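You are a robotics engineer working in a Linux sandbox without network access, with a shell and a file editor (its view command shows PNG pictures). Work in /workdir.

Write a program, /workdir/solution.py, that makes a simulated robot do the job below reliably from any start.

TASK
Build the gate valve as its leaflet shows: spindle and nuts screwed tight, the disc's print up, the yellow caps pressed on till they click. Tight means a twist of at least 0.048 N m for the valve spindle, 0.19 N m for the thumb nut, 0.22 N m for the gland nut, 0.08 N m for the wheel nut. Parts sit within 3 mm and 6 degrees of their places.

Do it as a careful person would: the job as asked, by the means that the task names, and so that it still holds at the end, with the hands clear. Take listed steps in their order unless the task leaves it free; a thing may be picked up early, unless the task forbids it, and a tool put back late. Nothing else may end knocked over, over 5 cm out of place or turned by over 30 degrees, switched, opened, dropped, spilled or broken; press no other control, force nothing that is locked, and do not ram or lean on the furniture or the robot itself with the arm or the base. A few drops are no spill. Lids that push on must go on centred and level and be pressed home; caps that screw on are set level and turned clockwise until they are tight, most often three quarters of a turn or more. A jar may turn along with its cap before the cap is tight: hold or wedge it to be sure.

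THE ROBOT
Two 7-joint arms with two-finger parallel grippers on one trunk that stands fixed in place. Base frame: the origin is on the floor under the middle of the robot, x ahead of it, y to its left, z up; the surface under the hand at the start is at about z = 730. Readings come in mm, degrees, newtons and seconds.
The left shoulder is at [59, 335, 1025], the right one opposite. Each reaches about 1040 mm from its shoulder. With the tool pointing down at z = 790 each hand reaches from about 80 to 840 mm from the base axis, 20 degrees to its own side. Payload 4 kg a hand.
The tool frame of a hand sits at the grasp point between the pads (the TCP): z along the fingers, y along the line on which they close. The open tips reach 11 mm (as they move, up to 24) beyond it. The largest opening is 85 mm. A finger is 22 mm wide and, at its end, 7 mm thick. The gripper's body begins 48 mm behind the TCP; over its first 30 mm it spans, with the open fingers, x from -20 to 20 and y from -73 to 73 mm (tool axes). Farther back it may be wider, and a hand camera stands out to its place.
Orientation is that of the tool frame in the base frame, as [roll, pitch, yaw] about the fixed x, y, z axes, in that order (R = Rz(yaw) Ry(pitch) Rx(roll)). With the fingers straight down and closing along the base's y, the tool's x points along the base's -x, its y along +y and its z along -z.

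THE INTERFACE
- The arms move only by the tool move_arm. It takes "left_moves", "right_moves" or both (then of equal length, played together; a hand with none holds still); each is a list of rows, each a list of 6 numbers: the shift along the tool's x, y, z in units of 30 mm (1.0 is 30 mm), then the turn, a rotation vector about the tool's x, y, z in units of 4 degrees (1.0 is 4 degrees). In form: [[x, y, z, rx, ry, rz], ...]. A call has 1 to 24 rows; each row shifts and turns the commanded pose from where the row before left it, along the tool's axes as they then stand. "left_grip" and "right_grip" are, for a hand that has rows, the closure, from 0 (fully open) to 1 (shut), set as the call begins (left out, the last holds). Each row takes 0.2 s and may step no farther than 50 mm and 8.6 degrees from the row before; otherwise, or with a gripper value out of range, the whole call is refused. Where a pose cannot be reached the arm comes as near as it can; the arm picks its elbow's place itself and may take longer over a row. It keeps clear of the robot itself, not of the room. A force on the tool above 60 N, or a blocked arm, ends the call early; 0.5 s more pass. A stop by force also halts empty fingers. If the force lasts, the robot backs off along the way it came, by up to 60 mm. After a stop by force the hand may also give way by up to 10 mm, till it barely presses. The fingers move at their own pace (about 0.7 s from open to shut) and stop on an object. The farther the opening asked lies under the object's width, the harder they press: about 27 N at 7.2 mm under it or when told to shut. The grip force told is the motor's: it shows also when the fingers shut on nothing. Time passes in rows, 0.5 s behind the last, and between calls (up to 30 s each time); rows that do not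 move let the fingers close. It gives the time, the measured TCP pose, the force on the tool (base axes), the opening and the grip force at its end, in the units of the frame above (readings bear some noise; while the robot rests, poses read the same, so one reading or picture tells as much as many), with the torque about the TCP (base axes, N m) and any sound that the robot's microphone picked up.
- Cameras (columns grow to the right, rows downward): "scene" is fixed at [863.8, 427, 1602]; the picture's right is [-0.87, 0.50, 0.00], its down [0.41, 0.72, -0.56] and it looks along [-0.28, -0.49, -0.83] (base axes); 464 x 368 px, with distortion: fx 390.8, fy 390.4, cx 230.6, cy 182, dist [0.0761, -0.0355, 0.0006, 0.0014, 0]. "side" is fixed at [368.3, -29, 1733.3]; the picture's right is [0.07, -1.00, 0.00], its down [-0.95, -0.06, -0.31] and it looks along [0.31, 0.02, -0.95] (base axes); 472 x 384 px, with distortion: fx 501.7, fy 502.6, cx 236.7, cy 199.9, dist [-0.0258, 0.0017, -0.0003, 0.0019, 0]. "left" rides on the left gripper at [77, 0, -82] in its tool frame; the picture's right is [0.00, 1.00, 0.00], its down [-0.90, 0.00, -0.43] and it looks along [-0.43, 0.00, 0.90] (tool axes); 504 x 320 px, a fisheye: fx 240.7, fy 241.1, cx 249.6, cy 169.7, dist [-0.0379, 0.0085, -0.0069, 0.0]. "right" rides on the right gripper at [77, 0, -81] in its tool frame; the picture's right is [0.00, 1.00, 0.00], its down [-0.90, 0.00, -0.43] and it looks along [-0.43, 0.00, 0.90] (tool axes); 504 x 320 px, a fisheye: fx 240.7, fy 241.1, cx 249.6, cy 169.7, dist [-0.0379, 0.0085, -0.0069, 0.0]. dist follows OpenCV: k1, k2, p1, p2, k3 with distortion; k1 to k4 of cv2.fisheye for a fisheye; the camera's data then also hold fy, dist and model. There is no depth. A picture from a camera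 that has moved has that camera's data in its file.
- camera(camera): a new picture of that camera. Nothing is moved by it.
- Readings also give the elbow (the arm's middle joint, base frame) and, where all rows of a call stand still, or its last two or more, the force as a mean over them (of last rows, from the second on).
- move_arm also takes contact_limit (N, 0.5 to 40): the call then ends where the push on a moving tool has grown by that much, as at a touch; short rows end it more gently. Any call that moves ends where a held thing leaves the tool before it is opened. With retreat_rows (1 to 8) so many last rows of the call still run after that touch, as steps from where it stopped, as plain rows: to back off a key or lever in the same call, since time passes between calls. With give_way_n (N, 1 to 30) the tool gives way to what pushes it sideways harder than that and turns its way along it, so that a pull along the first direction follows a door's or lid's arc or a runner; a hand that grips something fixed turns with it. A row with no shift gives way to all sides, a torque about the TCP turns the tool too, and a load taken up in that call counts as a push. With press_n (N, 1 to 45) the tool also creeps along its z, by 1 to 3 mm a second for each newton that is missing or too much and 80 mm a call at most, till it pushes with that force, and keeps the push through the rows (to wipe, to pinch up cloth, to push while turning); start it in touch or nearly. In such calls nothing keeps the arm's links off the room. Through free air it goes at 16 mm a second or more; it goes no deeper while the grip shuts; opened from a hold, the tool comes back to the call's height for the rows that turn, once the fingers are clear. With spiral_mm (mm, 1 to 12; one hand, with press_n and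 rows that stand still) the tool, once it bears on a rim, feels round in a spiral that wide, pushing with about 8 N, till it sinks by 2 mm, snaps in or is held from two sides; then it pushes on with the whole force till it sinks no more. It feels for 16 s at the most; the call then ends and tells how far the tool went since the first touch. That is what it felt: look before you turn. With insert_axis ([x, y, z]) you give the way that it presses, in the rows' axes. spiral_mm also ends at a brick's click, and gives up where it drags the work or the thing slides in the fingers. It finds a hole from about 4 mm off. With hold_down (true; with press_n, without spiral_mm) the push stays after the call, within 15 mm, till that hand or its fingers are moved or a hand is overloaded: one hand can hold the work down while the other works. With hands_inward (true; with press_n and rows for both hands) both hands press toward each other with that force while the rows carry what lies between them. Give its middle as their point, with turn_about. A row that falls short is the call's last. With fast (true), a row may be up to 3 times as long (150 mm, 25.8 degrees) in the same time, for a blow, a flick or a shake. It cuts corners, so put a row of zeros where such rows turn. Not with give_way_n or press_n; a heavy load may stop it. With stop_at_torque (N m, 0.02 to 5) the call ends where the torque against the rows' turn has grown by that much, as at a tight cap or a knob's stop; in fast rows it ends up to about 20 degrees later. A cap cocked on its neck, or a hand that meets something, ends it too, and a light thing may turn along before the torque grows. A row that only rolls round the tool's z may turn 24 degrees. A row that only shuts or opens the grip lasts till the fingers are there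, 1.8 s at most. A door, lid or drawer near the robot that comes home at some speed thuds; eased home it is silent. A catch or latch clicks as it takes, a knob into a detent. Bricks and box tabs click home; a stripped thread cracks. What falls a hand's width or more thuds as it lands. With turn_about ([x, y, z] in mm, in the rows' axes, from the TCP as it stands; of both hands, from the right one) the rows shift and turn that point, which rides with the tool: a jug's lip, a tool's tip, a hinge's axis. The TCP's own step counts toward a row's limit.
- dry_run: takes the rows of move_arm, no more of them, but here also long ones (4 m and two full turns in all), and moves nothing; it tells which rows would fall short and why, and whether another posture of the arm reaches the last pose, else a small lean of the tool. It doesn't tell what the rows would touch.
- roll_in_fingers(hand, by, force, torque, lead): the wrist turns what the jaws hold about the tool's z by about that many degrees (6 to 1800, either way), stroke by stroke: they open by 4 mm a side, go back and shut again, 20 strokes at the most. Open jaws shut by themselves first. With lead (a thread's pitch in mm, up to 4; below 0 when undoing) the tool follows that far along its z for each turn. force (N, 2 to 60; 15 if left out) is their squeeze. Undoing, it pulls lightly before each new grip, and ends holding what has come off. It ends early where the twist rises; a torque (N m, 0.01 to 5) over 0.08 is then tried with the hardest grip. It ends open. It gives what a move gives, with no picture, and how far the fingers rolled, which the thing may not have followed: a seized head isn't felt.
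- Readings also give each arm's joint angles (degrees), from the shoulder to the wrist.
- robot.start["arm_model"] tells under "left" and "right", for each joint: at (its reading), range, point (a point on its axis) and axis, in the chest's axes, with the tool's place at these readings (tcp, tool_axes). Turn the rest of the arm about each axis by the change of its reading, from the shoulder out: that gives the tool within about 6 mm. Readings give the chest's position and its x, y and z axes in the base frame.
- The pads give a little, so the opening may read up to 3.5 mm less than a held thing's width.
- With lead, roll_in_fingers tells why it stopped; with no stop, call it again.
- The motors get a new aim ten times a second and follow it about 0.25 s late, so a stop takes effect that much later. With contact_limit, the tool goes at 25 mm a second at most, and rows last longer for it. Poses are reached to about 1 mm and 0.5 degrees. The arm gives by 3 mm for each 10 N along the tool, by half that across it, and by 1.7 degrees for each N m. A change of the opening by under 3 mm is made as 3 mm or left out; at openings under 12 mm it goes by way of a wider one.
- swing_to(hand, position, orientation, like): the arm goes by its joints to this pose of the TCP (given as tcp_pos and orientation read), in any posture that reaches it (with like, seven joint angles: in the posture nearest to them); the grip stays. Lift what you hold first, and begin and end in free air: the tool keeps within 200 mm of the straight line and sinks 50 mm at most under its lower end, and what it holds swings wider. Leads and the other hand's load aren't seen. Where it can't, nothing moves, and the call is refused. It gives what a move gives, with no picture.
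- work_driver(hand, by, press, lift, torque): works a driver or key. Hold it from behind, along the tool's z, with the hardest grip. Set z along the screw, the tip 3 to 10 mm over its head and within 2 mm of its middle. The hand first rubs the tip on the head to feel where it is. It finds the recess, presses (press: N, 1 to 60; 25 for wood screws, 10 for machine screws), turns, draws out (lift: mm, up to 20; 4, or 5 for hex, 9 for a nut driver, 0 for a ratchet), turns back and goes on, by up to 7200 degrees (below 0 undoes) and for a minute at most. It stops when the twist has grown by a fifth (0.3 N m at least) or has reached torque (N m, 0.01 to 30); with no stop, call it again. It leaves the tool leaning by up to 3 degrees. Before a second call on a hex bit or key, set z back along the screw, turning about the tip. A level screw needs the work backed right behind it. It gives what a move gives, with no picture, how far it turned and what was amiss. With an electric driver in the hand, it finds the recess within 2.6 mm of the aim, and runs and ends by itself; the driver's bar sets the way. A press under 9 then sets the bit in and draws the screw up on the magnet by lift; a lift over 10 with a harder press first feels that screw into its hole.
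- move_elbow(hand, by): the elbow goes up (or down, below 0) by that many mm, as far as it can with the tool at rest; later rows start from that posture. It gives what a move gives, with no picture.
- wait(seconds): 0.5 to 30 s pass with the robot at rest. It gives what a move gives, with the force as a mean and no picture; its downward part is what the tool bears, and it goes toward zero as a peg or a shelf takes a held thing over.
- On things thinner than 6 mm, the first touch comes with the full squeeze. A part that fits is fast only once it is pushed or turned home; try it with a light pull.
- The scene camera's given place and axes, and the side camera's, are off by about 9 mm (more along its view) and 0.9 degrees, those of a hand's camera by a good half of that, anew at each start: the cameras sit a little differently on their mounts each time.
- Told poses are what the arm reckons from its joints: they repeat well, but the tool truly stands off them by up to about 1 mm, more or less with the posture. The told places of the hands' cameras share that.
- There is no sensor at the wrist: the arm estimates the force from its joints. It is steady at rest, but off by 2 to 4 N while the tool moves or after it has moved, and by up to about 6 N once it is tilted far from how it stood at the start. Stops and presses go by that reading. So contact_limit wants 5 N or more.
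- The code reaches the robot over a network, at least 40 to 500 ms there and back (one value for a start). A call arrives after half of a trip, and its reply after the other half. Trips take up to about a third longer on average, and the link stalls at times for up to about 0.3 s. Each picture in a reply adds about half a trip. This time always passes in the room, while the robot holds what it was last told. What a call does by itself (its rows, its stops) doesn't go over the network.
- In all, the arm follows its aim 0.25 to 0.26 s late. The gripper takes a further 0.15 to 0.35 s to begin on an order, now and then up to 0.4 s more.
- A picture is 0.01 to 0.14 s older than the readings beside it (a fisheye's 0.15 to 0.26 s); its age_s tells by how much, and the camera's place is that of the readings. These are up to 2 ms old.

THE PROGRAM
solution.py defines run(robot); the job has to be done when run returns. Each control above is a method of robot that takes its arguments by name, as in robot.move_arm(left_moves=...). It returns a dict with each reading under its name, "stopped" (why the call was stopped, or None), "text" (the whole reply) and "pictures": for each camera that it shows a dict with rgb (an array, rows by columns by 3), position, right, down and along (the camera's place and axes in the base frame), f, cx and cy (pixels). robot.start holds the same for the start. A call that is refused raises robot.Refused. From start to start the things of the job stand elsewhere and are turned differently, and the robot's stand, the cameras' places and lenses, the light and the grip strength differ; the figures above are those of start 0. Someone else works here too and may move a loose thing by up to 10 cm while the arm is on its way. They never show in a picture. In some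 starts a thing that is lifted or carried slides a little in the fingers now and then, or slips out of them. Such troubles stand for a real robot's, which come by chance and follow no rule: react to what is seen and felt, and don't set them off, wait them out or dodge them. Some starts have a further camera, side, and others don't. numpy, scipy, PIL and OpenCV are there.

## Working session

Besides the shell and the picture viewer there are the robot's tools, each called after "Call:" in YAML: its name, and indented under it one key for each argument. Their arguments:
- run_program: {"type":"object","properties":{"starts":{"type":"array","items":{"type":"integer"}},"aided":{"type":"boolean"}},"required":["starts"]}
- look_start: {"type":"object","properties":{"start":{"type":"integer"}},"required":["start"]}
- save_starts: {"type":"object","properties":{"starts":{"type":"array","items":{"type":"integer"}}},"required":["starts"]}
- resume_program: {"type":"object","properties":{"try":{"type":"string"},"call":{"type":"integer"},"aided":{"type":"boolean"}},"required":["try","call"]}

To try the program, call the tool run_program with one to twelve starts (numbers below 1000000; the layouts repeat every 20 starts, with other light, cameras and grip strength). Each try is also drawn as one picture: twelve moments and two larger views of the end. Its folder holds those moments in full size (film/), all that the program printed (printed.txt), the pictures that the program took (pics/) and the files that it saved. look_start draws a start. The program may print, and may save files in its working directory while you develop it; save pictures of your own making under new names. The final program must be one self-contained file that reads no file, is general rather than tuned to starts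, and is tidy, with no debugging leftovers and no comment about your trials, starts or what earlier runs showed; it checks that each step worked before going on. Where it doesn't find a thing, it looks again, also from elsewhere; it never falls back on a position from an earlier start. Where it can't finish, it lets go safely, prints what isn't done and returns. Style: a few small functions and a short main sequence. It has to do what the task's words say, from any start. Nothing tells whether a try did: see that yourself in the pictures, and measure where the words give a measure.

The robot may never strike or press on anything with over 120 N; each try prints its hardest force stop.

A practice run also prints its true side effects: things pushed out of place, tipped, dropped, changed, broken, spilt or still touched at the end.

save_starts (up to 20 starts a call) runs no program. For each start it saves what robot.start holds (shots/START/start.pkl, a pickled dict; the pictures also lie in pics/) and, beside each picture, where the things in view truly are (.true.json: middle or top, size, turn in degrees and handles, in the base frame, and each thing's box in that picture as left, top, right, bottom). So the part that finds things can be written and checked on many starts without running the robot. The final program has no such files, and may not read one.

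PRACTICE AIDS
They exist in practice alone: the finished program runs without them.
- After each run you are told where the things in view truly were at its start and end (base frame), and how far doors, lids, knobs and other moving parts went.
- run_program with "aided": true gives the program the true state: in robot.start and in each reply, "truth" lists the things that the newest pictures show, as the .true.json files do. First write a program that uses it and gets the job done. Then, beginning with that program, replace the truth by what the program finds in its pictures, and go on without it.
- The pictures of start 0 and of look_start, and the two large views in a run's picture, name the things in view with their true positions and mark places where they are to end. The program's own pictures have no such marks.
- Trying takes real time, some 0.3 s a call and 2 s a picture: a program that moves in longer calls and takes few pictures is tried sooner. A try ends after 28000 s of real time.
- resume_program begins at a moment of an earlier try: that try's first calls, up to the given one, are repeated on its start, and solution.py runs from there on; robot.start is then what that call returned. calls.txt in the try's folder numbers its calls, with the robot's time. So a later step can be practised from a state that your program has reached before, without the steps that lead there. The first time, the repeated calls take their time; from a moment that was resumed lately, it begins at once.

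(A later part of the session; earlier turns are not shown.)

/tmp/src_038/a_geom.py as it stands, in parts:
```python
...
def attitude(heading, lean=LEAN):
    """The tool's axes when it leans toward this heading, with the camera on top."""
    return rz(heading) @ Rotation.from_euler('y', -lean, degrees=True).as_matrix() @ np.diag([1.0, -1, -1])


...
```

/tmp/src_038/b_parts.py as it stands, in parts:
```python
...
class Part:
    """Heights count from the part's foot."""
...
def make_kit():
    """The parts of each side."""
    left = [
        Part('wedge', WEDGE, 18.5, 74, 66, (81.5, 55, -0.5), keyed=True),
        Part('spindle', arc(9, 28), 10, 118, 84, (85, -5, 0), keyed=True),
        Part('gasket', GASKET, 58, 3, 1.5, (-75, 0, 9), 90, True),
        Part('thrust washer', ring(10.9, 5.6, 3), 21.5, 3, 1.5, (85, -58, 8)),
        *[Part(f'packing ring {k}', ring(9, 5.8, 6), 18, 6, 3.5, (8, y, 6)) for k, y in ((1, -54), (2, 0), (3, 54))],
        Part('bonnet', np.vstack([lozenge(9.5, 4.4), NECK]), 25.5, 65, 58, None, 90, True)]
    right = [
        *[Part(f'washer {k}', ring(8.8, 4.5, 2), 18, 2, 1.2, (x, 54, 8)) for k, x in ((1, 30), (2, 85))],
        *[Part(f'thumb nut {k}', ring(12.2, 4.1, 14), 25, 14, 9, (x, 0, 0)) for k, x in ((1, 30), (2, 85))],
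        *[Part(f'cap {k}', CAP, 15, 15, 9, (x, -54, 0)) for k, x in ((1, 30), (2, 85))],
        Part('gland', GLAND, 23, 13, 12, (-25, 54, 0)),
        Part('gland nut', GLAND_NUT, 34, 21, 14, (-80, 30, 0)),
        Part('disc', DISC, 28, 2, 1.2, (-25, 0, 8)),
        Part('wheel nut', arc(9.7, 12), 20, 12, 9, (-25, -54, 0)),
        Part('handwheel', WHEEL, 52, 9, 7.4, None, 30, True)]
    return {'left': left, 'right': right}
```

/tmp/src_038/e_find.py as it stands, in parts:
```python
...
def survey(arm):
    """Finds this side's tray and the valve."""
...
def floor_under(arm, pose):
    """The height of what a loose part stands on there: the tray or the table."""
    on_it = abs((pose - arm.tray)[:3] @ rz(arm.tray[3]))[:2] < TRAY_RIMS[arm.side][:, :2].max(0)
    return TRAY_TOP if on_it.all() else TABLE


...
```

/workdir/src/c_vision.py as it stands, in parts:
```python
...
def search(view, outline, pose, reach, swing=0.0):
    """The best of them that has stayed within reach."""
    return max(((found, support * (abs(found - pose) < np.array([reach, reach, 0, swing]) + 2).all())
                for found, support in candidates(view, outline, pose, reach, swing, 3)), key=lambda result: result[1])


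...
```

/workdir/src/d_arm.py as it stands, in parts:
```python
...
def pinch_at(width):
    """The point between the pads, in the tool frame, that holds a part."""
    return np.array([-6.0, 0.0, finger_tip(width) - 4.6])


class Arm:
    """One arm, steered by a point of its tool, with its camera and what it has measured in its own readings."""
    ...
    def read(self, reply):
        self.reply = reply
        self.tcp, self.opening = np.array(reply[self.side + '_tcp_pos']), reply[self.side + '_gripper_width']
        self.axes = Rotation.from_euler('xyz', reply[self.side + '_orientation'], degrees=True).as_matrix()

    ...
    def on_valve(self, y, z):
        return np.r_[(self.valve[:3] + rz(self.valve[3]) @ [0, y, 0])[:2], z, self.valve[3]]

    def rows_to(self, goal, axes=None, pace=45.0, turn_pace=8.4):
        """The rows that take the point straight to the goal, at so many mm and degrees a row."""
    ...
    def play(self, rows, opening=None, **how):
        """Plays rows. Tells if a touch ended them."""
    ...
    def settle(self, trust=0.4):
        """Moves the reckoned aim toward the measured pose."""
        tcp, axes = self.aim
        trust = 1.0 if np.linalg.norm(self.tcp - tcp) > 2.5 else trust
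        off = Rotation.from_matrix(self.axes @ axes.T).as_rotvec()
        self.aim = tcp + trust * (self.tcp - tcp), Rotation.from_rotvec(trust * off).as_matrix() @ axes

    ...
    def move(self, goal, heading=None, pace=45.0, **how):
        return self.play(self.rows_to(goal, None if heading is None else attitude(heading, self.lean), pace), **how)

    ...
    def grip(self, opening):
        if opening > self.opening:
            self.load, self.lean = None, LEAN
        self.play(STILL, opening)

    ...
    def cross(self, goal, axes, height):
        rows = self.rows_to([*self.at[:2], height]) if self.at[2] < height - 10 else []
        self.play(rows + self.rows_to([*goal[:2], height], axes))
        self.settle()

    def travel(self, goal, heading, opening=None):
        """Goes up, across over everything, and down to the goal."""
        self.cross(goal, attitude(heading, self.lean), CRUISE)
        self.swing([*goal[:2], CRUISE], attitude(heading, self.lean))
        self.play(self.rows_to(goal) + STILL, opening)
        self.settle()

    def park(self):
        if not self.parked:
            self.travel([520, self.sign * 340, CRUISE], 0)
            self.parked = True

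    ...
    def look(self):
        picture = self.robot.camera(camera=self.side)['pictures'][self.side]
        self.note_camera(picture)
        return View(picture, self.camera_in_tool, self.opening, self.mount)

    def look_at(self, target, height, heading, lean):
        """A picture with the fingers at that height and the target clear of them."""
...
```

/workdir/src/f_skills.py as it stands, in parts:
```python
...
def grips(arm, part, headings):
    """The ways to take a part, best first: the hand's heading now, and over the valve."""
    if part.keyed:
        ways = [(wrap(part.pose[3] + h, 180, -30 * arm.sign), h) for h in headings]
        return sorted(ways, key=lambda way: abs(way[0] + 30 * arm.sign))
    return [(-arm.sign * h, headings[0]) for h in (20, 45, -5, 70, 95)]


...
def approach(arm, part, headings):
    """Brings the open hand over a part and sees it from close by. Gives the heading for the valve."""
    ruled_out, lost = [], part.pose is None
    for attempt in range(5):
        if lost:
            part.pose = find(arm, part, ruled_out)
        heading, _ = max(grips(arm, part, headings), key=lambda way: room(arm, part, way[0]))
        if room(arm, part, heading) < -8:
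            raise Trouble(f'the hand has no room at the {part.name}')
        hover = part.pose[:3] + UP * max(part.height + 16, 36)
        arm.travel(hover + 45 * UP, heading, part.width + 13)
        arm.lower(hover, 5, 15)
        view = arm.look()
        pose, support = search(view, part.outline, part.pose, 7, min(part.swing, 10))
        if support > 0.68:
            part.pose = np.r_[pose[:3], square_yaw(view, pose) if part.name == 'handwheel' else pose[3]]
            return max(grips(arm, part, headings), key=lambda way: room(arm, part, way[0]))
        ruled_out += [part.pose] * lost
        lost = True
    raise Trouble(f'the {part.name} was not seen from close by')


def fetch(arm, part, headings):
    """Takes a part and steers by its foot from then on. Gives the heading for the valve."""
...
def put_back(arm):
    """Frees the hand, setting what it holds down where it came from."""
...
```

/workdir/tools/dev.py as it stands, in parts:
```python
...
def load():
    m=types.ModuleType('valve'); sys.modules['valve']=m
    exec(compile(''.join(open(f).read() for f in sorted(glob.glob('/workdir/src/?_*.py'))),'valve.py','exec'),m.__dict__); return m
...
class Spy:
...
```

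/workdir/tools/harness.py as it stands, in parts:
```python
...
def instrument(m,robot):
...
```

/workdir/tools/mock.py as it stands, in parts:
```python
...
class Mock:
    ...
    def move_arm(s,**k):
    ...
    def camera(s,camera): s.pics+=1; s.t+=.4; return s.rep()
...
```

```bash
cd /workdir; python3 - <<'E'
def sub(f,a,b):
    s=open(f).read(); assert s.count(a)==1,(f,a,s.count(a)); open(f,'w').write(s.replace(a,b))
B,V,A,F,S,G='src/b_parts.py','src/c_vision.py','src/d_arm.py','src/e_find.py','src/f_skills.py','src/g_steps.py'
sub(B,"Part('spindle', arc(9, 28),","Part('spindle', np.vstack([arc(9, 28), arc(1.9, 118)]),")
sub(S,"        if support > 0.68:\n","        if support > (0.68 if lost or part.fell_at is not None else 0.55):\n")
E
cat > tools/drop1.py <<'E'
import sys; sys.path.insert(0,'/workdir/tools')
import dev,harness,pickle,traceback,numpy as np
NAMES={'wedge':'gate wedge','spindle':'valve spindle','gasket':'bonnet gasket','thrust washer':'thrust washer','packing ring':'packing ring','bonnet':'valve bonnet','washer':'bonnet washer','thumb nut':'thumb nut','cap':'stud cap','gland':'packing gland','gland nut':'gland nut','disc':'wheel disc','wheel nut':'wheel nut','handwheel':'spare handwheel'}
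def main(robot):
    m=dev.load(); robot=dev.Spy(robot); say=harness.instrument(m,robot)
    rng=np.random.default_rng(int(abs(robot.start['left_tcp_pos'][0])*10))
    arms={side:m.Arm(robot,side,parts) for side,parts in m.make_kit().items()}
    known=[]; out=open('drops.txt','w',buffering=1)
    for side in ('right','left'):
        for a in arms.values(): a.park()
        pickle.dump(robot.camera(camera='scene')['pictures']['scene'],open(f's{robot.n:04d}.pkl','wb'))
        m.survey(arms[side])
    steps=[s for s in m.LEAFLET if s.side=='right']+[s for s in m.LEAFLET if s.side=='left'][::-1]
    for step in steps:
        arm=arms[step.side]; part=next(p for p in arm.parts if p.name==step.name); say('====',step.name)
        try:
            for o in arms.values():
                if o is not arm: o.park()
            heading=m.fetch(arm,part,step.headings); origin=part.pose.copy()
            low=rng.random()<0.6; goal=arm.on_valve(step.y,0)[:3]-(35,0,0)
            if part.name in('spindle','wedge','bonnet'):
                arm.cross(goal,m.attitude(heading),m.CRUISE); n=arm.look().n; arm.travel(origin[:3]+40*m.UP+(part.name=='bonnet')*-20*m.UP,m.grips(arm,part,[heading])[0][0]); say('inhand',n,arm.point)
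            h=886 if part.name in('wedge',) else 815; front=[655,-20+80*arm.sign]
            def path():
                if low: return arm.rows_to([*arm.at[:2],h])+arm.rows_to([*front,h])+arm.rows_to([*front,m.CRUISE],m.attitude(heading))+arm.rows_to([*goal[:2],m.CRUISE])
                return arm.rows_to([*arm.at[:2],m.CRUISE])+arm.rows_to([*goal[:2],m.CRUISE],m.attitude(heading))
            rows=path(); k=int(rng.integers(0,max(1,len(rows)-1)))
            if k: arm.play(rows[:k])
            at=arm.at.copy(); arm.load=None
            r=robot.move_arm(**{arm.side+'_moves':rows[k:k+4],arm.side+'_grip':float(1-min(part.width+12,85)/85)}); arm.read(r); arm.settle(1.0); heard='thud' in r['text']
            part.pose=None; arm.point=m.pinch_at(20); arm.move([*arm.at[:2],m.CRUISE]); arm.park()
            r=robot.camera(camera='scene'); pickle.dump(r['pictures']['scene'],open(f's{robot.n:04d}.pkl','wb')); sn=robot.n
            arm.grip(60); v=arm.look_at((*at[:2],730),950,-20*arm.sign,25)
            name=NAMES[part.name.rstrip(' 123')]; slots=[p.pose for p in arm.parts if p.pose is not None]+[q for nm,q in known if nm==name]
            c=[t for t in robot.truth+r['truth'] if t['name']==name and all(np.hypot(*(np.array(t['centre'][:2])-q[:2]))>5 for q in slots)]
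            if not c: print(part.name,'|',low,at.round(),'| not in truth',sn,v.n,file=out); continue
            t=c[0]; p=np.array(t['centre']); known.append((name,p)); n2=0
            if 480<p[0]<830 and abs(p[1])<450 and p[2]>720:
                near=np.hypot(p[0]-740,p[1]+20)<110
                n2=arm.look_at(p+[*rng.uniform(-8,8,2),0],880 if near else max(815,p[2]+50,885*(part.name!='wedge' and part.name!='spindle' and arm.side=='left' and p[0]>670 and p[1]>130)),-20*arm.sign,38).n
            print(part.name,'|',int(low),at.round(),'|',p,t['yaw'],t['tilt'],t['foot_top_z'],'| floor',m.floor_under(arm,np.r_[p,0]),'| views',sn,v.n,n2,file=out)
        except Exception as e:
            print(part.name,'| error',repr(e),file=out)
            try: arm.load=None; m.put_back(arm)
            except Exception: traceback.print_exc(file=sys.stdout); break
    print('end',robot.n,robot.t)
E
cat > solution.py <<'E'
import sys; sys.path.insert(0,'/workdir/tools')
import drop1
def run(robot): drop1.main(robot)
E
python3 tools/mock.py | tail -2; python3 -c "
import sys; sys.path.insert(0,'tools'); import drop1"
```

```text
wedge 42; spindle 171; gasket 40; thrust washer 52; bonnet 69; washer 1 45; washer 2 38; thumb nut 1 269; thumb nut 2 268; cap 1 50; cap 2 48; packing ring 1 51; packing ring 2 45; packing ring 3 45; gland 45; gland nut 203; handwheel 52; disc 36; wheel nut 251; 
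 1896.8000000001641 948 82
```

Call:
run_program:
  starts: [0,1,3,5,7,8,10,14]
  aided: true

```text
start 0: the program ran to its end; ended at 806 s after 484 calls; force stops 0; side effects: gv wheel nut is still touched; gv stem was dropped, not set down; gv bonnet was dropped, not set down; gv gland nut was dropped, not set down; gv wedge was dropped, not set down; picture: runs/039_start0/film.png
truly, at the start (base frame, mm): gate wedge middle [735.0, 276.0, 785.0], turned -96.0 degrees; thrust washer middle [724.0, 163.0, 757.0], turned -96.0 degrees; bonnet gasket middle [571.0, 238.0, 758.0], turned -96.0 degrees; valve bonnet middle [621.0, 33.0, 762.0], turned -76.0 degrees; bonnet washer middle [744.0, -276.0, 757.0], turned -110.0 degrees; bonnet washer middle [692.0, -257.0, 757.0], turned -110.0 degrees; packing ring middle [660.0, 283.0, 757.0], turned -96.0 degrees; packing ring middle [654.0, 229.0, 757.0], turned -96.0 degrees; packing ring middle [648.0, 176.0, 757.0], turned -96.0 degrees; packing gland middle [640.0, -238.0, 754.0], turned -110.0 degrees; spare handwheel middle [611.0, -122.0, 734.0], turned -49.0 degrees; wheel disc middle [622.0, -288.0, 757.0], turned -110.0 degrees; valve spindle middle [730.0, 216.0, 807.0], turned -96.0 degrees; thumb nut middle [725.0, -326.0, 755.0], turned -110.0 degrees; stud cap middle [706.0, -377.0, 755.0], turned -110.0 degrees; thumb nut middle [673.0, -307.0, 755.0], turned -110.0 degrees
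truly, at the end (base frame, mm): gate wedge middle [185.0, 36.0, 55.0], turned 168.0 degrees; thrust washer middle [724.0, 163.0, 757.0], turned -96.0 degrees; bonnet gasket middle [612.0, 145.0, 749.0], turned -98.0 degrees; valve bonnet middle [655.0, -38.0, 751.0], turned -125.0 degrees; bonnet washer middle [715.0, -103.0, 739.0], turned -132.0 degrees; bonnet washer middle [683.0, -199.0, 731.0], turned -127.0 degrees; packing ring middle [620.0, 54.0, 733.0], turned -23.0 degrees; packing ring middle [631.0, 60.0, 737.0], turned -84.0 degrees; packing ring middle [642.0, 8.0, 733.0], turned -51.0 degrees; packing gland middle [676.0, -108.0, 736.0], turned 141.0 degrees; spare handwheel middle [608.0, -122.0, 734.0], turned -48.0 degrees; wheel disc middle [649.0, -99.0, 731.0], turned 33.0 degrees; valve spindle middle [670.0, 53.0, 737.0], turned -179.0 degrees; thumb nut middle [651.0, -67.0, 737.0], turned 70.0 degrees; stud cap middle [547.0, 87.0, 737.0], turned -116.0 degrees; thumb nut middle [632.0, 108.0, 737.0], turned 168.0 degrees
end 484 805.3

start 1: the program ran to its end; ended at 790 s after 487 calls; force stops 0; side effects: gv bonnet on the floor; gv guard0 on the floor; gv wheel was dropped, not set down; gv wedge was dropped, not set down; gv bonnet was dropped, not set down; picture: runs/039_start1/film.png
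truly, at the start (base frame, mm): gate wedge middle [742.0, 286.0, 785.0], turned -84.0 degrees; thrust washer middle [755.0, 173.0, 757.0], turned -84.0 degrees; bonnet gasket middle [590.0, 215.0, 758.0], turned -84.0 degrees; valve bonnet middle [592.0, 30.0, 762.0], turned -103.0 degrees; bonnet washer middle [758.0, -195.0, 757.0], turned -91.0 degrees; bonnet washer middle [703.0, -194.0, 757.0], turned -91.0 degrees; packing ring middle [667.0, 277.0, 757.0], turned -84.0 degrees; packing ring middle [673.0, 223.0, 757.0], turned -84.0 degrees; packing ring middle [678.0, 169.0, 757.0], turned -84.0 degrees; packing gland middle [648.0, -194.0, 754.0], turned -91.0 degrees; spare handwheel middle [554.0, -97.0, 734.0], turned -79.0 degrees; wheel disc middle [647.0, -248.0, 757.0], turned -91.0 degrees; valve spindle middle [750.0, 226.0, 807.0], turned -84.0 degrees; thumb nut middle [757.0, -249.0, 755.0], turned -91.0 degrees; stud cap middle [757.0, -303.0, 755.0], turned -91.0 degrees; thumb nut middle [702.0, -248.0, 755.0], turned -91.0 degrees
truly, at the end (base frame, mm): gate wedge middle [669.0, 243.0, 768.0], turned -91.0 degrees; thrust washer middle [755.0, 173.0, 757.0], turned -84.0 degrees; bonnet gasket middle [614.0, 164.0, 756.0], turned -86.0 degrees; valve bonnet middle [590.0, -563.0, 32.0], turned 41.0 degrees; bonnet washer middle [817.0, -179.0, 731.0], turned -46.0 degrees; bonnet washer middle [644.0, -14.0, 731.0], turned -74.0 degrees; packing ring middle [674.0, 197.0, 751.0], turned -99.0 degrees; packing ring middle [718.0, 43.0, 741.0], turned 44.0 degrees; packing ring middle [699.0, 154.0, 751.0], turned -165.0 degrees; packing gland middle [650.0, -195.0, 754.0], turned -89.0 degrees; spare handwheel middle [666.0, -60.0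, 756.0], turned 86.0 degrees; wheel disc middle [156.0, -70.0, 47.0], turned 49.0 degrees; valve spindle middle [641.0, 105.0, 737.0], turned 121.0 degrees; thumb nut middle [716.0, -176.0, 755.0], turned -58.0 degrees; stud cap middle [119.0, 17.0, 7.0], turned 98.0 degrees; thumb nut middle [657.0, -100.0, 737.0], turned -34.0 degrees
end 487 789.8

start 3: the program ran to its end; ended at 699 s after 492 calls; force stops 0; side effects: gv gland nut was dropped, not set down; gv wheel was dropped, not set down; gv bonnet was dropped, not set down; gv wedge was dropped, not set down; picture: runs/039_start3/film.png
truly, at the start (base frame, mm): gate wedge middle [769.0, 284.0, 785.0], turned -90.0 degrees; thrust washer middle [769.0, 171.0, 757.0], turned -90.0 degrees; bonnet gasket middle [610.0, 230.0, 758.0], turned -90.0 degrees; valve bonnet middle [616.0, 26.0, 762.0], turned -88.0 degrees; bonnet washer middle [789.0, -251.0, 757.0], turned -93.0 degrees; bonnet washer middle [734.0, -248.0, 757.0], turned -93.0 degrees; packing ring middle [693.0, 283.0, 757.0], turned -90.0 degrees; packing ring middle [693.0, 229.0, 757.0], turned -90.0 degrees; packing ring middle [692.0, 175.0, 757.0], turned -90.0 degrees; packing gland middle [679.0, -245.0, 754.0], turned -93.0 degrees; spare handwheel middle [563.0, -108.0, 734.0], turned -68.0 degrees; wheel disc middle [676.0, -299.0, 757.0], turned -93.0 degrees; valve spindle middle [770.0, 224.0, 807.0], turned -90.0 degrees; thumb nut middle [786.0, -305.0, 755.0], turned -93.0 degrees; stud cap middle [783.0, -358.0, 755.0], turned -93.0 degrees; thumb nut middle [731.0, -302.0, 755.0], turned -93.0 degrees
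truly, at the end (base frame, mm): gate wedge middle [638.0, 129.0, 752.0], turned -110.0 degrees; thrust washer middle [769.0, 171.0, 757.0], turned -90.0 degrees; bonnet gasket middle [659.0, 33.0, 739.0], turned -81.0 degrees; valve bonnet middle [553.0, 57.0, 762.0], turned -93.0 degrees; bonnet washer middle [751.0, -204.0, 731.0], turned -80.0 degrees; bonnet washer middle [753.0, -241.0, 749.0], turned -65.0 degrees; packing ring middle [700.0, 105.0, 741.0], turned -121.0 degrees; packing ring middle [628.0, 71.0, 733.0], turned -114.0 degrees; packing ring middle [705.0, 177.0, 757.0], turned -90.0 degrees; packing gland middle [695.0, -175.0, 740.0], turned 161.0 degrees; spare handwheel middle [563.0, -109.0, 734.0], turned -71.0 degrees; wheel disc middle [675.0, -281.0, 753.0], turned -70.0 degrees; valve spindle middle [701.0, 212.0, 755.0], turned -83.0 degrees; thumb nut middle [649.0, -27.0, 737.0], turned 132.0 degrees; stud cap middle [841.0, -368.0, 737.0], turned -65.0 degrees; thumb nut middle [653.0, -140.0, 743.0], turned 167.0 degrees
end 492 698.6

start 5: the program ran to its end; ended at 693 s after 483 calls; force stops 0; side effects: gv nut0 on the floor; gv guard1 on the floor; gv stem was dropped, not set down; gv wheel was dropped, not set down; gv gland nut was dropped, not set down; gv wedge was dropped, not set down; picture: runs/039_start5/film.png
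truly, at the start (base frame, mm): gate wedge middle [789.0, 281.0, 785.0], turned -120.0 degrees; thrust washer middle [733.0, 183.0, 757.0], turned -120.0 degrees; bonnet gasket middle [624.0, 314.0, 758.0], turned -120.0 degrees; valve bonnet middle [595.0, 26.0, 762.0], turned -90.0 degrees; bonnet washer middle [789.0, -318.0, 757.0], turned -128.0 degrees; bonnet washer middle [746.0, -284.0, 757.0], turned -128.0 degrees; packing ring middle [723.0, 319.0, 757.0], turned -120.0 degrees; packing ring middle [696.0, 272.0, 757.0], turned -120.0 degrees; packing ring middle [668.0, 225.0, 757.0], turned -120.0 degrees; packing gland middle [702.0, -250.0, 754.0], turned -128.0 degrees; spare handwheel middle [592.0, -112.0, 734.0], turned -62.0 degrees; wheel disc middle [669.0, -293.0, 757.0], turned -128.0 degrees; valve spindle middle [760.0, 229.0, 807.0], turned -120.0 degrees; thumb nut middle [756.0, -361.0, 755.0], turned -128.0 degrees; stud cap middle [722.0, -403.0, 755.0], turned -128.0 degrees; thumb nut middle [712.0, -327.0, 755.0], turned -128.0 degrees
truly, at the end (base frame, mm): gate wedge middle [621.0, 25.0, 749.0], turned 174.0 degrees; thrust washer middle [733.0, 183.0, 757.0], turned -120.0 degrees; bonnet gasket middle [659.0, 174.0, 742.0], turned 164.0 degrees; valve bonnet middle [652.0, 72.0, 767.0], turned -95.0 degrees; bonnet washer middle [719.0, -208.0, 731.0], turned -108.0 degrees; bonnet washer middle [660.0, -80.0, 731.0], turned 136.0 degrees; packing ring middle [706.0, 250.0, 751.0], turned -145.0 degrees; packing ring middle [663.0, 47.0, 733.0], turned -162.0 degrees; packing ring middle [626.0, 15.0, 733.0], turned 144.0 degrees; packing gland middle [706.0, -255.0, 754.0], turned -128.0 degrees; spare handwheel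 middle [637.0, -29.0, 734.0], turned -38.0 degrees; wheel disc middle [660.0, -224.0, 749.0], turned -121.0 degrees; valve spindle middle [714.0, 276.0, 755.0], turned -19.0 degrees; thumb nut middle [243.0, -152.0, 7.0], turned -131.0 degrees; stud cap middle [681.0, -70.0, 738.0], turned -11.0 degrees; thumb nut middle [694.0, -234.0, 755.0], turned -126.0 degrees
end 483 693.2

start 7: the program ran to its end; ended at 1021 s after 634 calls; force stops 0; side effects: none; picture: runs/039_start7/film.png
truly, at the start (base frame, mm): gate wedge middle [727.0, 290.0, 785.0], turned -89.0 degrees; thrust washer middle [731.0, 177.0, 757.0], turned -89.0 degrees; bonnet gasket middle [570.0, 233.0, 758.0], turned -89.0 degrees; valve bonnet middle [568.0, 44.0, 762.0], turned -78.0 degrees; bonnet washer middle [755.0, -301.0, 757.0], turned -125.0 degrees; bonnet washer middle [710.0, -270.0, 757.0], turned -125.0 degrees; packing ring middle [652.0, 288.0, 757.0], turned -89.0 degrees; packing ring middle [653.0, 234.0, 757.0], turned -89.0 degrees; packing ring middle [654.0, 180.0, 757.0], turned -89.0 degrees; packing gland middle [665.0, -238.0, 754.0], turned -125.0 degrees; spare handwheel middle [575.0, -90.0, 734.0], turned -100.0 degrees; wheel disc middle [634.0, -283.0, 757.0], turned -125.0 degrees; valve spindle middle [730.0, 230.0, 807.0], turned -89.0 degrees; thumb nut middle [724.0, -345.0, 755.0], turned -125.0 degrees; stud cap middle [694.0, -390.0, 755.0], turned -125.0 degrees; thumb nut middle [679.0, -314.0, 755.0], turned -125.0 degrees
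truly, at the end (base frame, mm): gate wedge middle [718.0, 258.0, 772.0], turned 95.0 degrees; thrust washer middle [731.0, 180.0, 757.0], turned -89.0 degrees; bonnet gasket middle [570.0, 234.0, 758.0], turned -88.0 degrees; valve bonnet middle [568.0, 44.0, 762.0], turned -78.0 degrees; bonnet washer middle [654.0, -82.0, 731.0], turned 44.0 degrees; bonnet washer middle [649.0, -111.0, 731.0], turned -101.0 degrees; packing ring middle [652.0, 290.0, 757.0], turned -88.0 degrees; packing ring middle [653.0, 236.0, 757.0], turned -88.0 degrees; packing ring middle [654.0, 182.0, 757.0], turned -88.0 degrees; packing gland middle [607.0, 96.0, 736.0], turned -144.0 degrees; spare handwheel middle [575.0, -83.0, 734.0], turned -99.0 degrees; wheel disc middle [645.0, -168.0, 736.0], turned -113.0 degrees; valve spindle middle [691.0, 136.0, 748.0], turned 138.0 degrees; thumb nut middle [668.0, -178.0, 737.0], turned 128.0 degrees; stud cap middle [684.0, -301.0, 755.0], turned -125.0 degrees; thumb nut middle [665.0, -123.0, 737.0], turned -133.0 degrees
2 REFUSED swing_to it found no way there; nothing moved
end 634 1020.2

start 8: the program ran to its end; ended at 691 s after 485 calls; force stops 0; side effects: gv wheel was dropped, not set down; gv bonnet was dropped, not set down; gv wedge was dropped, not set down; gv stem was dropped, not set down; picture: runs/039_start8/film.png
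truly, at the start (base frame, mm): gate wedge middle [738.0, 317.0, 785.0], turned -76.0 degrees; thrust washer middle [768.0, 208.0, 757.0], turned -76.0 degrees; bonnet gasket middle [598.0, 225.0, 758.0], turned -76.0 degrees; valve bonnet middle [567.0, 19.0, 762.0], turned -92.0 degrees; bonnet washer middle [761.0, -239.0, 757.0], turned -97.0 degrees; bonnet washer middle [706.0, -233.0, 757.0], turned -97.0 degrees; packing ring middle [665.0, 298.0, 757.0], turned -76.0 degrees; packing ring middle [679.0, 245.0, 757.0], turned -76.0 degrees; packing ring middle [692.0, 193.0, 757.0], turned -76.0 degrees; packing gland middle [652.0, -226.0, 754.0], turned -97.0 degrees; spare handwheel middle [566.0, -112.0, 734.0], turned -74.0 degrees; wheel disc middle [645.0, -280.0, 757.0], turned -97.0 degrees; valve spindle middle [754.0, 260.0, 807.0], turned -76.0 degrees; thumb nut middle [755.0, -293.0, 755.0], turned -97.0 degrees; stud cap middle [748.0, -346.0, 755.0], turned -97.0 degrees; thumb nut middle [700.0, -286.0, 755.0], turned -97.0 degrees
truly, at the end (base frame, mm): gate wedge middle [763.0, 289.0, 769.0], turned 102.0 degrees; thrust washer middle [768.0, 208.0, 757.0], turned -76.0 degrees; bonnet gasket middle [598.0, 226.0, 758.0], turned -76.0 degrees; valve bonnet middle [586.0, 22.0, 751.0], turned -116.0 degrees; bonnet washer middle [704.0, -344.0, 749.0], turned 178.0 degrees; bonnet washer middle [603.0, -7.0, 731.0], turned -57.0 degrees; packing ring middle [602.0, 132.0, 739.0], turned -146.0 degrees; packing ring middle [671.0, 197.0, 751.0], turned -60.0 degrees; packing ring middle [707.0, 172.0, 751.0], turned 135.0 degrees; packing gland middle [542.0, 197.0, 740.0], turned 34.0 degrees; spare handwheel middle [637.0, -54.0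, 734.0], turned 179.0 degrees; wheel disc middle [531.0, 85.0, 731.0], turned -84.0 degrees; valve spindle middle [754.0, 259.0, 807.0], turned -73.0 degrees; thumb nut middle [754.0, -289.0, 755.0], turned -85.0 degrees; stud cap middle [745.0, -336.0, 755.0], turned -95.0 degrees; thumb nut middle [704.0, -295.0, 755.0], turned -88.0 degrees
end 485 690.7

start 10: the program ran to its end; ended at 805 s after 492 calls; force stops 0; side effects: none; picture: runs/039_start10/film.png
truly, at the start (base frame, mm): gate wedge middle [743.0, 337.0, 785.0], turned -73.0 degrees; thrust washer middle [777.0, 229.0, 757.0], turned -73.0 degrees; bonnet gasket middle [607.0, 238.0, 758.0], turned -73.0 degrees; valve bonnet middle [569.0, 50.0, 762.0], turned -77.0 degrees; bonnet washer middle [721.0, -216.0, 757.0], turned -86.0 degrees; bonnet washer middle [666.0, -220.0, 757.0], turned -86.0 degrees; packing ring middle [671.0, 314.0, 757.0], turned -73.0 degrees; packing ring middle [686.0, 262.0, 757.0], turned -73.0 degrees; packing ring middle [702.0, 210.0, 757.0], turned -73.0 degrees; packing gland middle [611.0, -224.0, 754.0], turned -86.0 degrees; spare handwheel middle [577.0, -82.0, 734.0], turned -62.0 degrees; wheel disc middle [615.0, -278.0, 757.0], turned -86.0 degrees; valve spindle middle [761.0, 279.0, 807.0], turned -73.0 degrees; thumb nut middle [725.0, -270.0, 755.0], turned -86.0 degrees; stud cap middle [729.0, -323.0, 755.0], turned -86.0 degrees; thumb nut middle [670.0, -274.0, 755.0], turned -86.0 degrees
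truly, at the end (base frame, mm): gate wedge middle [642.0, 139.0, 750.0], turned -62.0 degrees; thrust washer middle [777.0, 229.0, 757.0], turned -73.0 degrees; bonnet gasket middle [597.0, 236.0, 758.0], turned -74.0 degrees; valve bonnet middle [582.0, 71.0, 751.0], turned -93.0 degrees; bonnet washer middle [654.0, -105.0, 731.0], turned 133.0 degrees; bonnet washer middle [678.0, -236.0, 749.0], turned 173.0 degrees; packing ring middle [573.0, -84.0, 733.0], turned -43.0 degrees; packing ring middle [623.0, -20.0, 733.0], turned -8.0 degrees; packing ring middle [699.0, 2.0, 741.0], turned 32.0 degrees; packing gland middle [664.0, -74.0, 737.0], turned -88.0 degrees; spare handwheel middle [655.0, -100.0, 742.0], turned -86.0 degrees; wheel disc middle [570.0, -28.0, 731.0], turned -2.0 degrees; valve spindle middle [761.0, 280.0, 807.0], turned -105.0 degrees; thumb nut middle [830.0, -203.0, 741.0], turned -124.0 degrees; stud cap middle [679.0, -59.0, 738.0], turned 6.0 degrees; thumb nut middle [641.0, -41.0, 737.0], turned -52.0 degrees
end 492 804.6

start 14: the program ran to its end; ended at 911 s after 492 calls; force stops 0; side effects: gv wheel was dropped, not set down; gv wedge was dropped, not set down; gv gland nut was dropped, not set down; gv stem was dropped, not set down; gv bonnet was dropped, not set down; picture: runs/039_start14/film.png
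truly, at the start (base frame, mm): gate wedge middle [723.0, 296.0, 785.0], turned -86.0 degrees; thrust washer middle [734.0, 184.0, 757.0], turned -86.0 degrees; bonnet gasket middle [570.0, 229.0, 758.0], turned -86.0 degrees; valve bonnet middle [604.0, 22.0, 762.0], turned -78.0 degrees; bonnet washer middle [766.0, -264.0, 757.0], turned -106.0 degrees; bonnet washer middle [714.0, -248.0, 757.0], turned -106.0 degrees; packing ring middle [648.0, 289.0, 757.0], turned -86.0 degrees; packing ring middle [652.0, 235.0, 757.0], turned -86.0 degrees; packing ring middle [657.0, 182.0, 757.0], turned -86.0 degrees; packing gland middle [661.0, -232.0, 754.0], turned -106.0 degrees; spare handwheel middle [576.0, -123.0, 734.0], turned -48.0 degrees; wheel disc middle [646.0, -284.0, 757.0], turned -106.0 degrees; valve spindle middle [730.0, 236.0, 807.0], turned -86.0 degrees; thumb nut middle [751.0, -315.0, 755.0], turned -106.0 degrees; stud cap middle [736.0, -367.0, 755.0], turned -106.0 degrees; thumb nut middle [698.0, -300.0, 755.0], turned -106.0 degrees
truly, at the end (base frame, mm): gate wedge middle [653.0, -71.0, 739.0], turned -90.0 degrees; thrust washer middle [734.0, 184.0, 757.0], turned -86.0 degrees; bonnet gasket middle [587.0, 171.0, 755.0], turned -91.0 degrees; valve bonnet middle [655.0, 48.0, 768.0], turned -85.0 degrees; bonnet washer middle [767.0, -248.0, 749.0], turned -140.0 degrees; bonnet washer middle [706.0, 45.0, 739.0], turned 137.0 degrees; packing ring middle [670.0, 38.0, 735.0], turned -138.0 degrees; packing ring middle [652.0, 235.0, 757.0], turned -97.0 degrees; packing ring middle [672.0, 64.0, 733.0], turned 79.0 degrees; packing gland middle [679.0, 108.0, 736.0], turned -93.0 degrees; spare handwheel middle [581.0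, -124.0, 734.0], turned -47.0 degrees; wheel disc middle [657.0, -110.0, 731.0], turned -116.0 degrees; valve spindle middle [648.0, 114.0, 754.0], turned -142.0 degrees; thumb nut middle [752.0, -316.0, 755.0], turned -121.0 degrees; stud cap middle [609.0, -180.0, 737.0], turned -122.0 degrees; thumb nut middle [678.0, -90.0, 737.0], turned 106.0 degrees
end 492 909.6
```

```bash
cd /workdir; cat > /tmp/dr.py <<'E'
import glob,re,collections,numpy as np
D=collections.defaultdict(list)
for r in sorted(glob.glob('runs/039_*')):
    for l in open(r+'/drops.txt'):
        f=[x.strip() for x in l.split('|')]; name=f[0].rstrip(' 123')
        if len(f)<5: D[name].append('?' if 'not in' in l else 'ERR'+f[1][14:50]); continue
        low=f[1][0]; at=np.array(re.search(r'\[(.*)\]',f[1])[1].split(),float)
        g=re.match(r'\[(.*?)\] (\S+) (\S+) \[(.*?),',f[2]); p=np.array(g[1].split(),float); tilt=int(g[3]); foot=float(g[4])
        D[name].append(f"{'L' if low=='1' else 'H'}{(at[2]-730)/10:.0f}:t{tilt}/z{foot-730:.0f}/d{np.hypot(*(p-at)[:2]):.0f}")
for k,v in D.items(): print(k,' '.join(sorted(v)))
E
python3 /tmp/dr.py
```

```text
washer H21:t0/z18/d17 H26:t0/z0/d170 H26:t0/z0/d88 H26:t0/z8/d135 H26:t148/z-1/d94 H4:t0/z18/d119 H4:t180/z18/d18 H8:t0/z0/d62 H8:t180/z18/d20 L15:t180/z0/d19 L19:t0/z0/d1 L26:t180/z0/d18 L26:t180/z8/d83 L8:t0/z0/d44 L8:t0/z0/d58 L8:t0/z0/d59
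thumb nut H17:t0/z18/d12 H17:t0/z18/d4 H26:t180/z18/d27 H26:t48/z-7/d112 H3:t0/z18/d2 L18:t180/z9/d53 L22:t0/z0/d26 L22:t180/z0/d74 L22:t90/z-1/d39 L26:t0/z0/d179 L26:t180/z0/d60 L8:t0/z0/d10 L8:t0/z0/d3 L8:t180/z0/d11 L8:t28/z14/d59 L9:t180/z0/d138
cap ? ? ? ? ? ? ? ? ? H26:t180/z-730/d664 L17:t139/z-4/d36 L6:t0/z0/d59 L6:t0/z18/d10 L8:t0/z0/d254 L8:t90/z-3/d161 L9:t0/z18/d53
gland ERR'the fingers did not get down to the H25:t0/z0/d217 H26:t76/z-7/d9 H3:t0/z18/d3 L13:t8/z-1/d7 L21:t180/z0/d208 L21:t180/z0/d23 L25:t76/z-6/d127
gland nut ? ? ? ? ? ? ? ?
handwheel ? H14:t0/z0/d5 H22:t0/z0/d1 H26:t180/z0/d52 H9:t0/z0/d7 L13:t17/z-3/d1 L26:t180/z0/d57 L26:t90/z0/d43
disc H17:t18/z17/d17 H25:t26/z-1/d130 H26:t0/z-684/d523 L13:t180/z0/d7 L25:t118/z-3/d134 L8:t22/z0/d42 L9:t0/z0/d64 L9:t0/z18/d68
wheel nut ? ? ? ? ? ? ? ?
packing ring ? ? ? ERR'the packing ring 1 was not seen fro ERR'the packing ring 2 was not seen fro ERR'the packing ring 3 was not seen fro H25:t0/z18/d81 H25:t180/z8/d66 H26:t0/z18/d58 H26:t0/z8/d91 H26:t180/z8/d132 H4:t0/z24/d2 L17:t140/z-2/d57 L17:t27/z-1/d17 L21:t0/z0/d18 L26:t180/z0/d166 L4:t90/z16/d13 L6:t180/z18/d26 L8:t0/z0/d4 L8:t0/z0/d89 L8:t0/z0/d98 L8:t0/z6/d25 L8:t180/z0/d55 L9:t0/z0/d44
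bonnet ? ERR'the bonnet was not found') H18:t0/z0/d6 H25:t106/z-21/d54 H26:t0/z-730/d579 L12:t106/z-31/d72 L13:t15/z-4/d12 L8:t4/z-1/d47
thrust washer ERR'the hand has no room at the thrust  ERR'the hand has no room at the thrust  ERR'the hand has no room at the thrust  ERR'the hand has no room at the thrust  ERR'the hand has no room at the thrust  ERR'the hand has no room at the thrust  ERR'the hand has no room at the thrust  ERR'the hand has no room at the thrust 
gasket ? ERR'the gasket was not found') H13:t0/z27/d8 H26:t11/z10/d62 H26:t22/z-6/d9 L4:t0/z27/d1 L8:t11/z11/d60 L8:t8/z-3/d53
spindle H18:t0/z18/d2 H22:t93/z12/d65 H26:t93/z-8/d137 H6:t0/z18/d1 H6:t93/z12/d69 L13:t88/z10/d55 L8:t106/z-10/d115 L8:t93/z-8/d35
wedge H22:t111/z7/d40 H26:t87/z-687/d538 H6:t115/z12/d41 L12:t90/z18/d84 L16:t69/z-3/d64 L16:t71/z-3/d93 L16:t83/z-2/d86 L22:t86/z-3/d131
```

```bash
cd /workdir; ls; ls src tools; wc -l src/*.py; cat solution.py; cat src/a_geom.py src/b_parts.py
```

```text
pics
runs
shots
solution.py
src
start0
tools
view
src:
a_geom.py
b_parts.py
c_vision.py
d_arm.py
e_find.py
f_skills.py
g_steps.py

tools:
__pycache__
dev.py
drop1.py
ex.py
explib.py
fit.py
fk.py
geo.py
hand.py
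harness.py
leaf.py
m1.py
m2.py
m3.py
m4.py
m5.py
m6.py
mock.py
mont.py
par.pkl
par2.pkl
seg.py
sh.py
slides.py
strokes.py
t10.py
t8.py
t9.py
tip2.py
tip3.py
tips.py
tr.py
tv1.py
tv2.py
tv3.py
tv4.py
tv5.py
tv6.py
tv7.py
zoom.py
   86 src/a_geom.py
   52 src/b_parts.py
  156 src/c_vision.py
  160 src/d_arm.py
   86 src/e_find.py
  164 src/f_skills.py
  207 src/g_steps.py
  911 total
import sys; sys.path.insert(0,'/workdir/tools')
import drop1
def run(robot): drop1.main(robot)
"""Builds the gate valve of the leaflet.

The hand cameras find every part by fitting its edges, and are calibrated on the same edges at the start.
The valve stands beyond the reach of an upright hand, so the hands lean forward by just so much that each
camera looks straight down on what its fingers hold. Units: mm, degrees, newtons. A pose is (x, y, z, yaw).
"""
from contextlib import suppress
from dataclasses import dataclass, replace

import cv2
import numpy as np
from scipy.optimize import least_squares
from scipy.spatial.transform import Rotation

TABLE, TRAY_TOP = 730.0, 748.0
STUD_TOP, NECK_TOP, SPINDLE_TOP = 846.0, 875.5, 924.0
LEAN = 38.0                                   # of the tool, from the vertical
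UP = np.array([0.0, 0.0, 1.0])


class Trouble(Exception):
    """A step that could not be done."""


class Slipped(Trouble):
    """A part has left the fingers."""


# ---------------------------------------------------------------- shapes

def rz(angle):
    return Rotation.from_euler('z', angle, degrees=True).as_matrix()


def wrap(angle, period, middle=0.0):
    return (angle - middle + period / 2) % period - period / 2 + middle


def attitude(heading, lean=LEAN):
    """The tool's axes when it leans toward this heading, with the camera on top."""
    return rz(heading) @ Rotation.from_euler('y', -lean, degrees=True).as_matrix() @ np.diag([1.0, -1, -1])


def arc(radius, z, y=0.0, start=0.0, end=360.0, count=None):
    """Outlines are rows of a point and the edge's direction there."""
    count = count or int(np.clip(3 * radius, 16, 40))
    a = np.radians(start + (np.arange(count) + 0.5) / count * (end - start))
    return np.c_[radius * np.cos(a), y + radius * np.sin(a), np.full(count, z), -np.sin(a), np.cos(a), np.zeros(count)]


def line(p, q, count):
    p, q = np.array(p, float), np.array(q, float)
    along = np.linspace(0.12, 0.88, count)[:, None]
    return np.c_[p + (q - p) * along, np.tile((q - p) / np.linalg.norm(q - p), (count, 1))]


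def polygon(corners, z, count):
    return np.vstack([line((*p, z), (*q, z), count) for p, q in zip(corners, corners[1:] + corners[:1])])


def rectangle(half_x, half_y, z, count):
    return polygon([(half_x, half_y), (-half_x, half_y), (-half_x, -half_y), (half_x, -half_y)], z, count)


def placed(outline, pose):
    turn = rz(pose[3])
    return np.c_[outline[:, :3] @ turn.T + pose[:3], outline[:, 3:] @ turn.T]


def lozenge(z, hole=None, waist=29.1, end=15.0, stud=54.0):
    """The outline that flange, gasket and bonnet share."""
    a = np.arccos((waist - end) / stud)
    half = [arc(end, z, stud, 90 - np.degrees(a), 90 + np.degrees(a), 10)]
    for side in (1, -1):
        out = np.array([side * np.sin(a), np.cos(a), 0])
        half.append(line(out * waist + [0, 0, z], out * end + [0, stud, z], 10))
    if hole:
        half.append(arc(hole, z, stud, count=12))
    half = np.vstack(half)
    return np.vstack([half, placed(half, (0, 0, 0, 180))])


def ring(outer, inner, z):
    return np.vstack([arc(outer, z), arc(inner, z)])


# ---------------------------------------------------------------- the kit

@dataclass(eq=False)
class Part:
    """Heights count from the part's foot."""
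    name: str
    outline: np.ndarray                       # its edges as seen from above
    width: float                              # between the pads
    height: float
    grip: float                               # the height at which it is held
    slot: tuple = None                        # its place on its tray: x, y and the height of its foot
    swing: float = 0.0                        # half the turn after which its outline repeats; 0 if that is round
    keyed: bool = False                       # whether its yaw on the valve matters
    pose: np.ndarray = None                   # where it was last seen; None once it is on the valve
    fell_at: np.ndarray = None                # where it last left the fingers


def wheel_outline():
    sixth = np.vstack([line((25.2, -11, 4.5), (25.2, 11, 4.5), 8),
                       line((2.1, 9, 4.5), (2.1, 17, 4.5), 3), line((-2.1, 9, 4.5), (-2.1, 17, 4.5), 3)])
    return np.vstack([placed(sixth, (0, 0, 0, yaw)) for yaw in range(0, 360, 60)])


BODY = np.vstack([lozenge(76, waist=29.4, end=15.3, stud=54.4), rectangle(20.5, 10, 76, 6), rectangle(50.2, 130.8, 5, 14)])
WEDGE, NECK, GLAND = ring(9.1, 6, 74), ring(12.5, 9.6, 65), ring(11.2, 5.3, 13)
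GASKET = np.vstack([lozenge(3, 4.4), arc(20.4, 3)])
GLAND_NUT, WHEEL, DISC = ring(16.4, 6, 21), wheel_outline(), ring(13.8, 3.4, 2)
CAP = np.vstack([arc(7.5, 12), arc(4.1, 15)])
TRAY_RIMS = {'left': rectangle(124.7, 84.7, 0, 18), 'right': rectangle(109.7, 79.7, 0, 18)}


def make_kit():
    """The parts of each side."""
    left = [
        Part('wedge', WEDGE, 18.5, 74, 66, (81.5, 55, -0.5), keyed=True),
        Part('spindle', np.vstack([arc(9, 28), arc(1.9, 118)]), 10, 118, 84, (85, -5, 0), keyed=True),
        Part('gasket', GASKET, 58, 3, 1.5, (-75, 0, 9), 90, True),
        Part('thrust washer', ring(10.9, 5.6, 3), 21.5, 3, 1.5, (85, -58, 8)),
        *[Part(f'packing ring {k}', ring(9, 5.8, 6), 18, 6, 3.5, (8, y, 6)) for k, y in ((1, -54), (2, 0), (3, 54))],
        Part('bonnet', np.vstack([lozenge(9.5, 4.4), NECK]), 25.5, 65, 58, None, 90, True)]
    right = [
        *[Part(f'washer {k}', ring(8.8, 4.5, 2), 18, 2, 1.2, (x, 54, 8)) for k, x in ((1, 30), (2, 85))],
        *[Part(f'thumb nut {k}', ring(12.2, 4.1, 14), 25, 14, 9, (x, 0, 0)) for k, x in ((1, 30), (2, 85))],
        *[Part(f'cap {k}', CAP, 15, 15, 9, (x, -54, 0)) for k, x in ((1, 30), (2, 85))],
        Part('gland', GLAND, 23, 13, 12, (-25, 54, 0)),
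        Part('gland nut', GLAND_NUT, 34, 21, 14, (-80, 30, 0)),
        Part('disc', DISC, 28, 2, 1.2, (-25, 0, 8)),
        Part('wheel nut', arc(9.7, 12), 20, 12, 9, (-25, -54, 0)),
        Part('handwheel', WHEEL, 52, 9, 7.4, None, 30, True)]
    return {'left': left, 'right': right}
```

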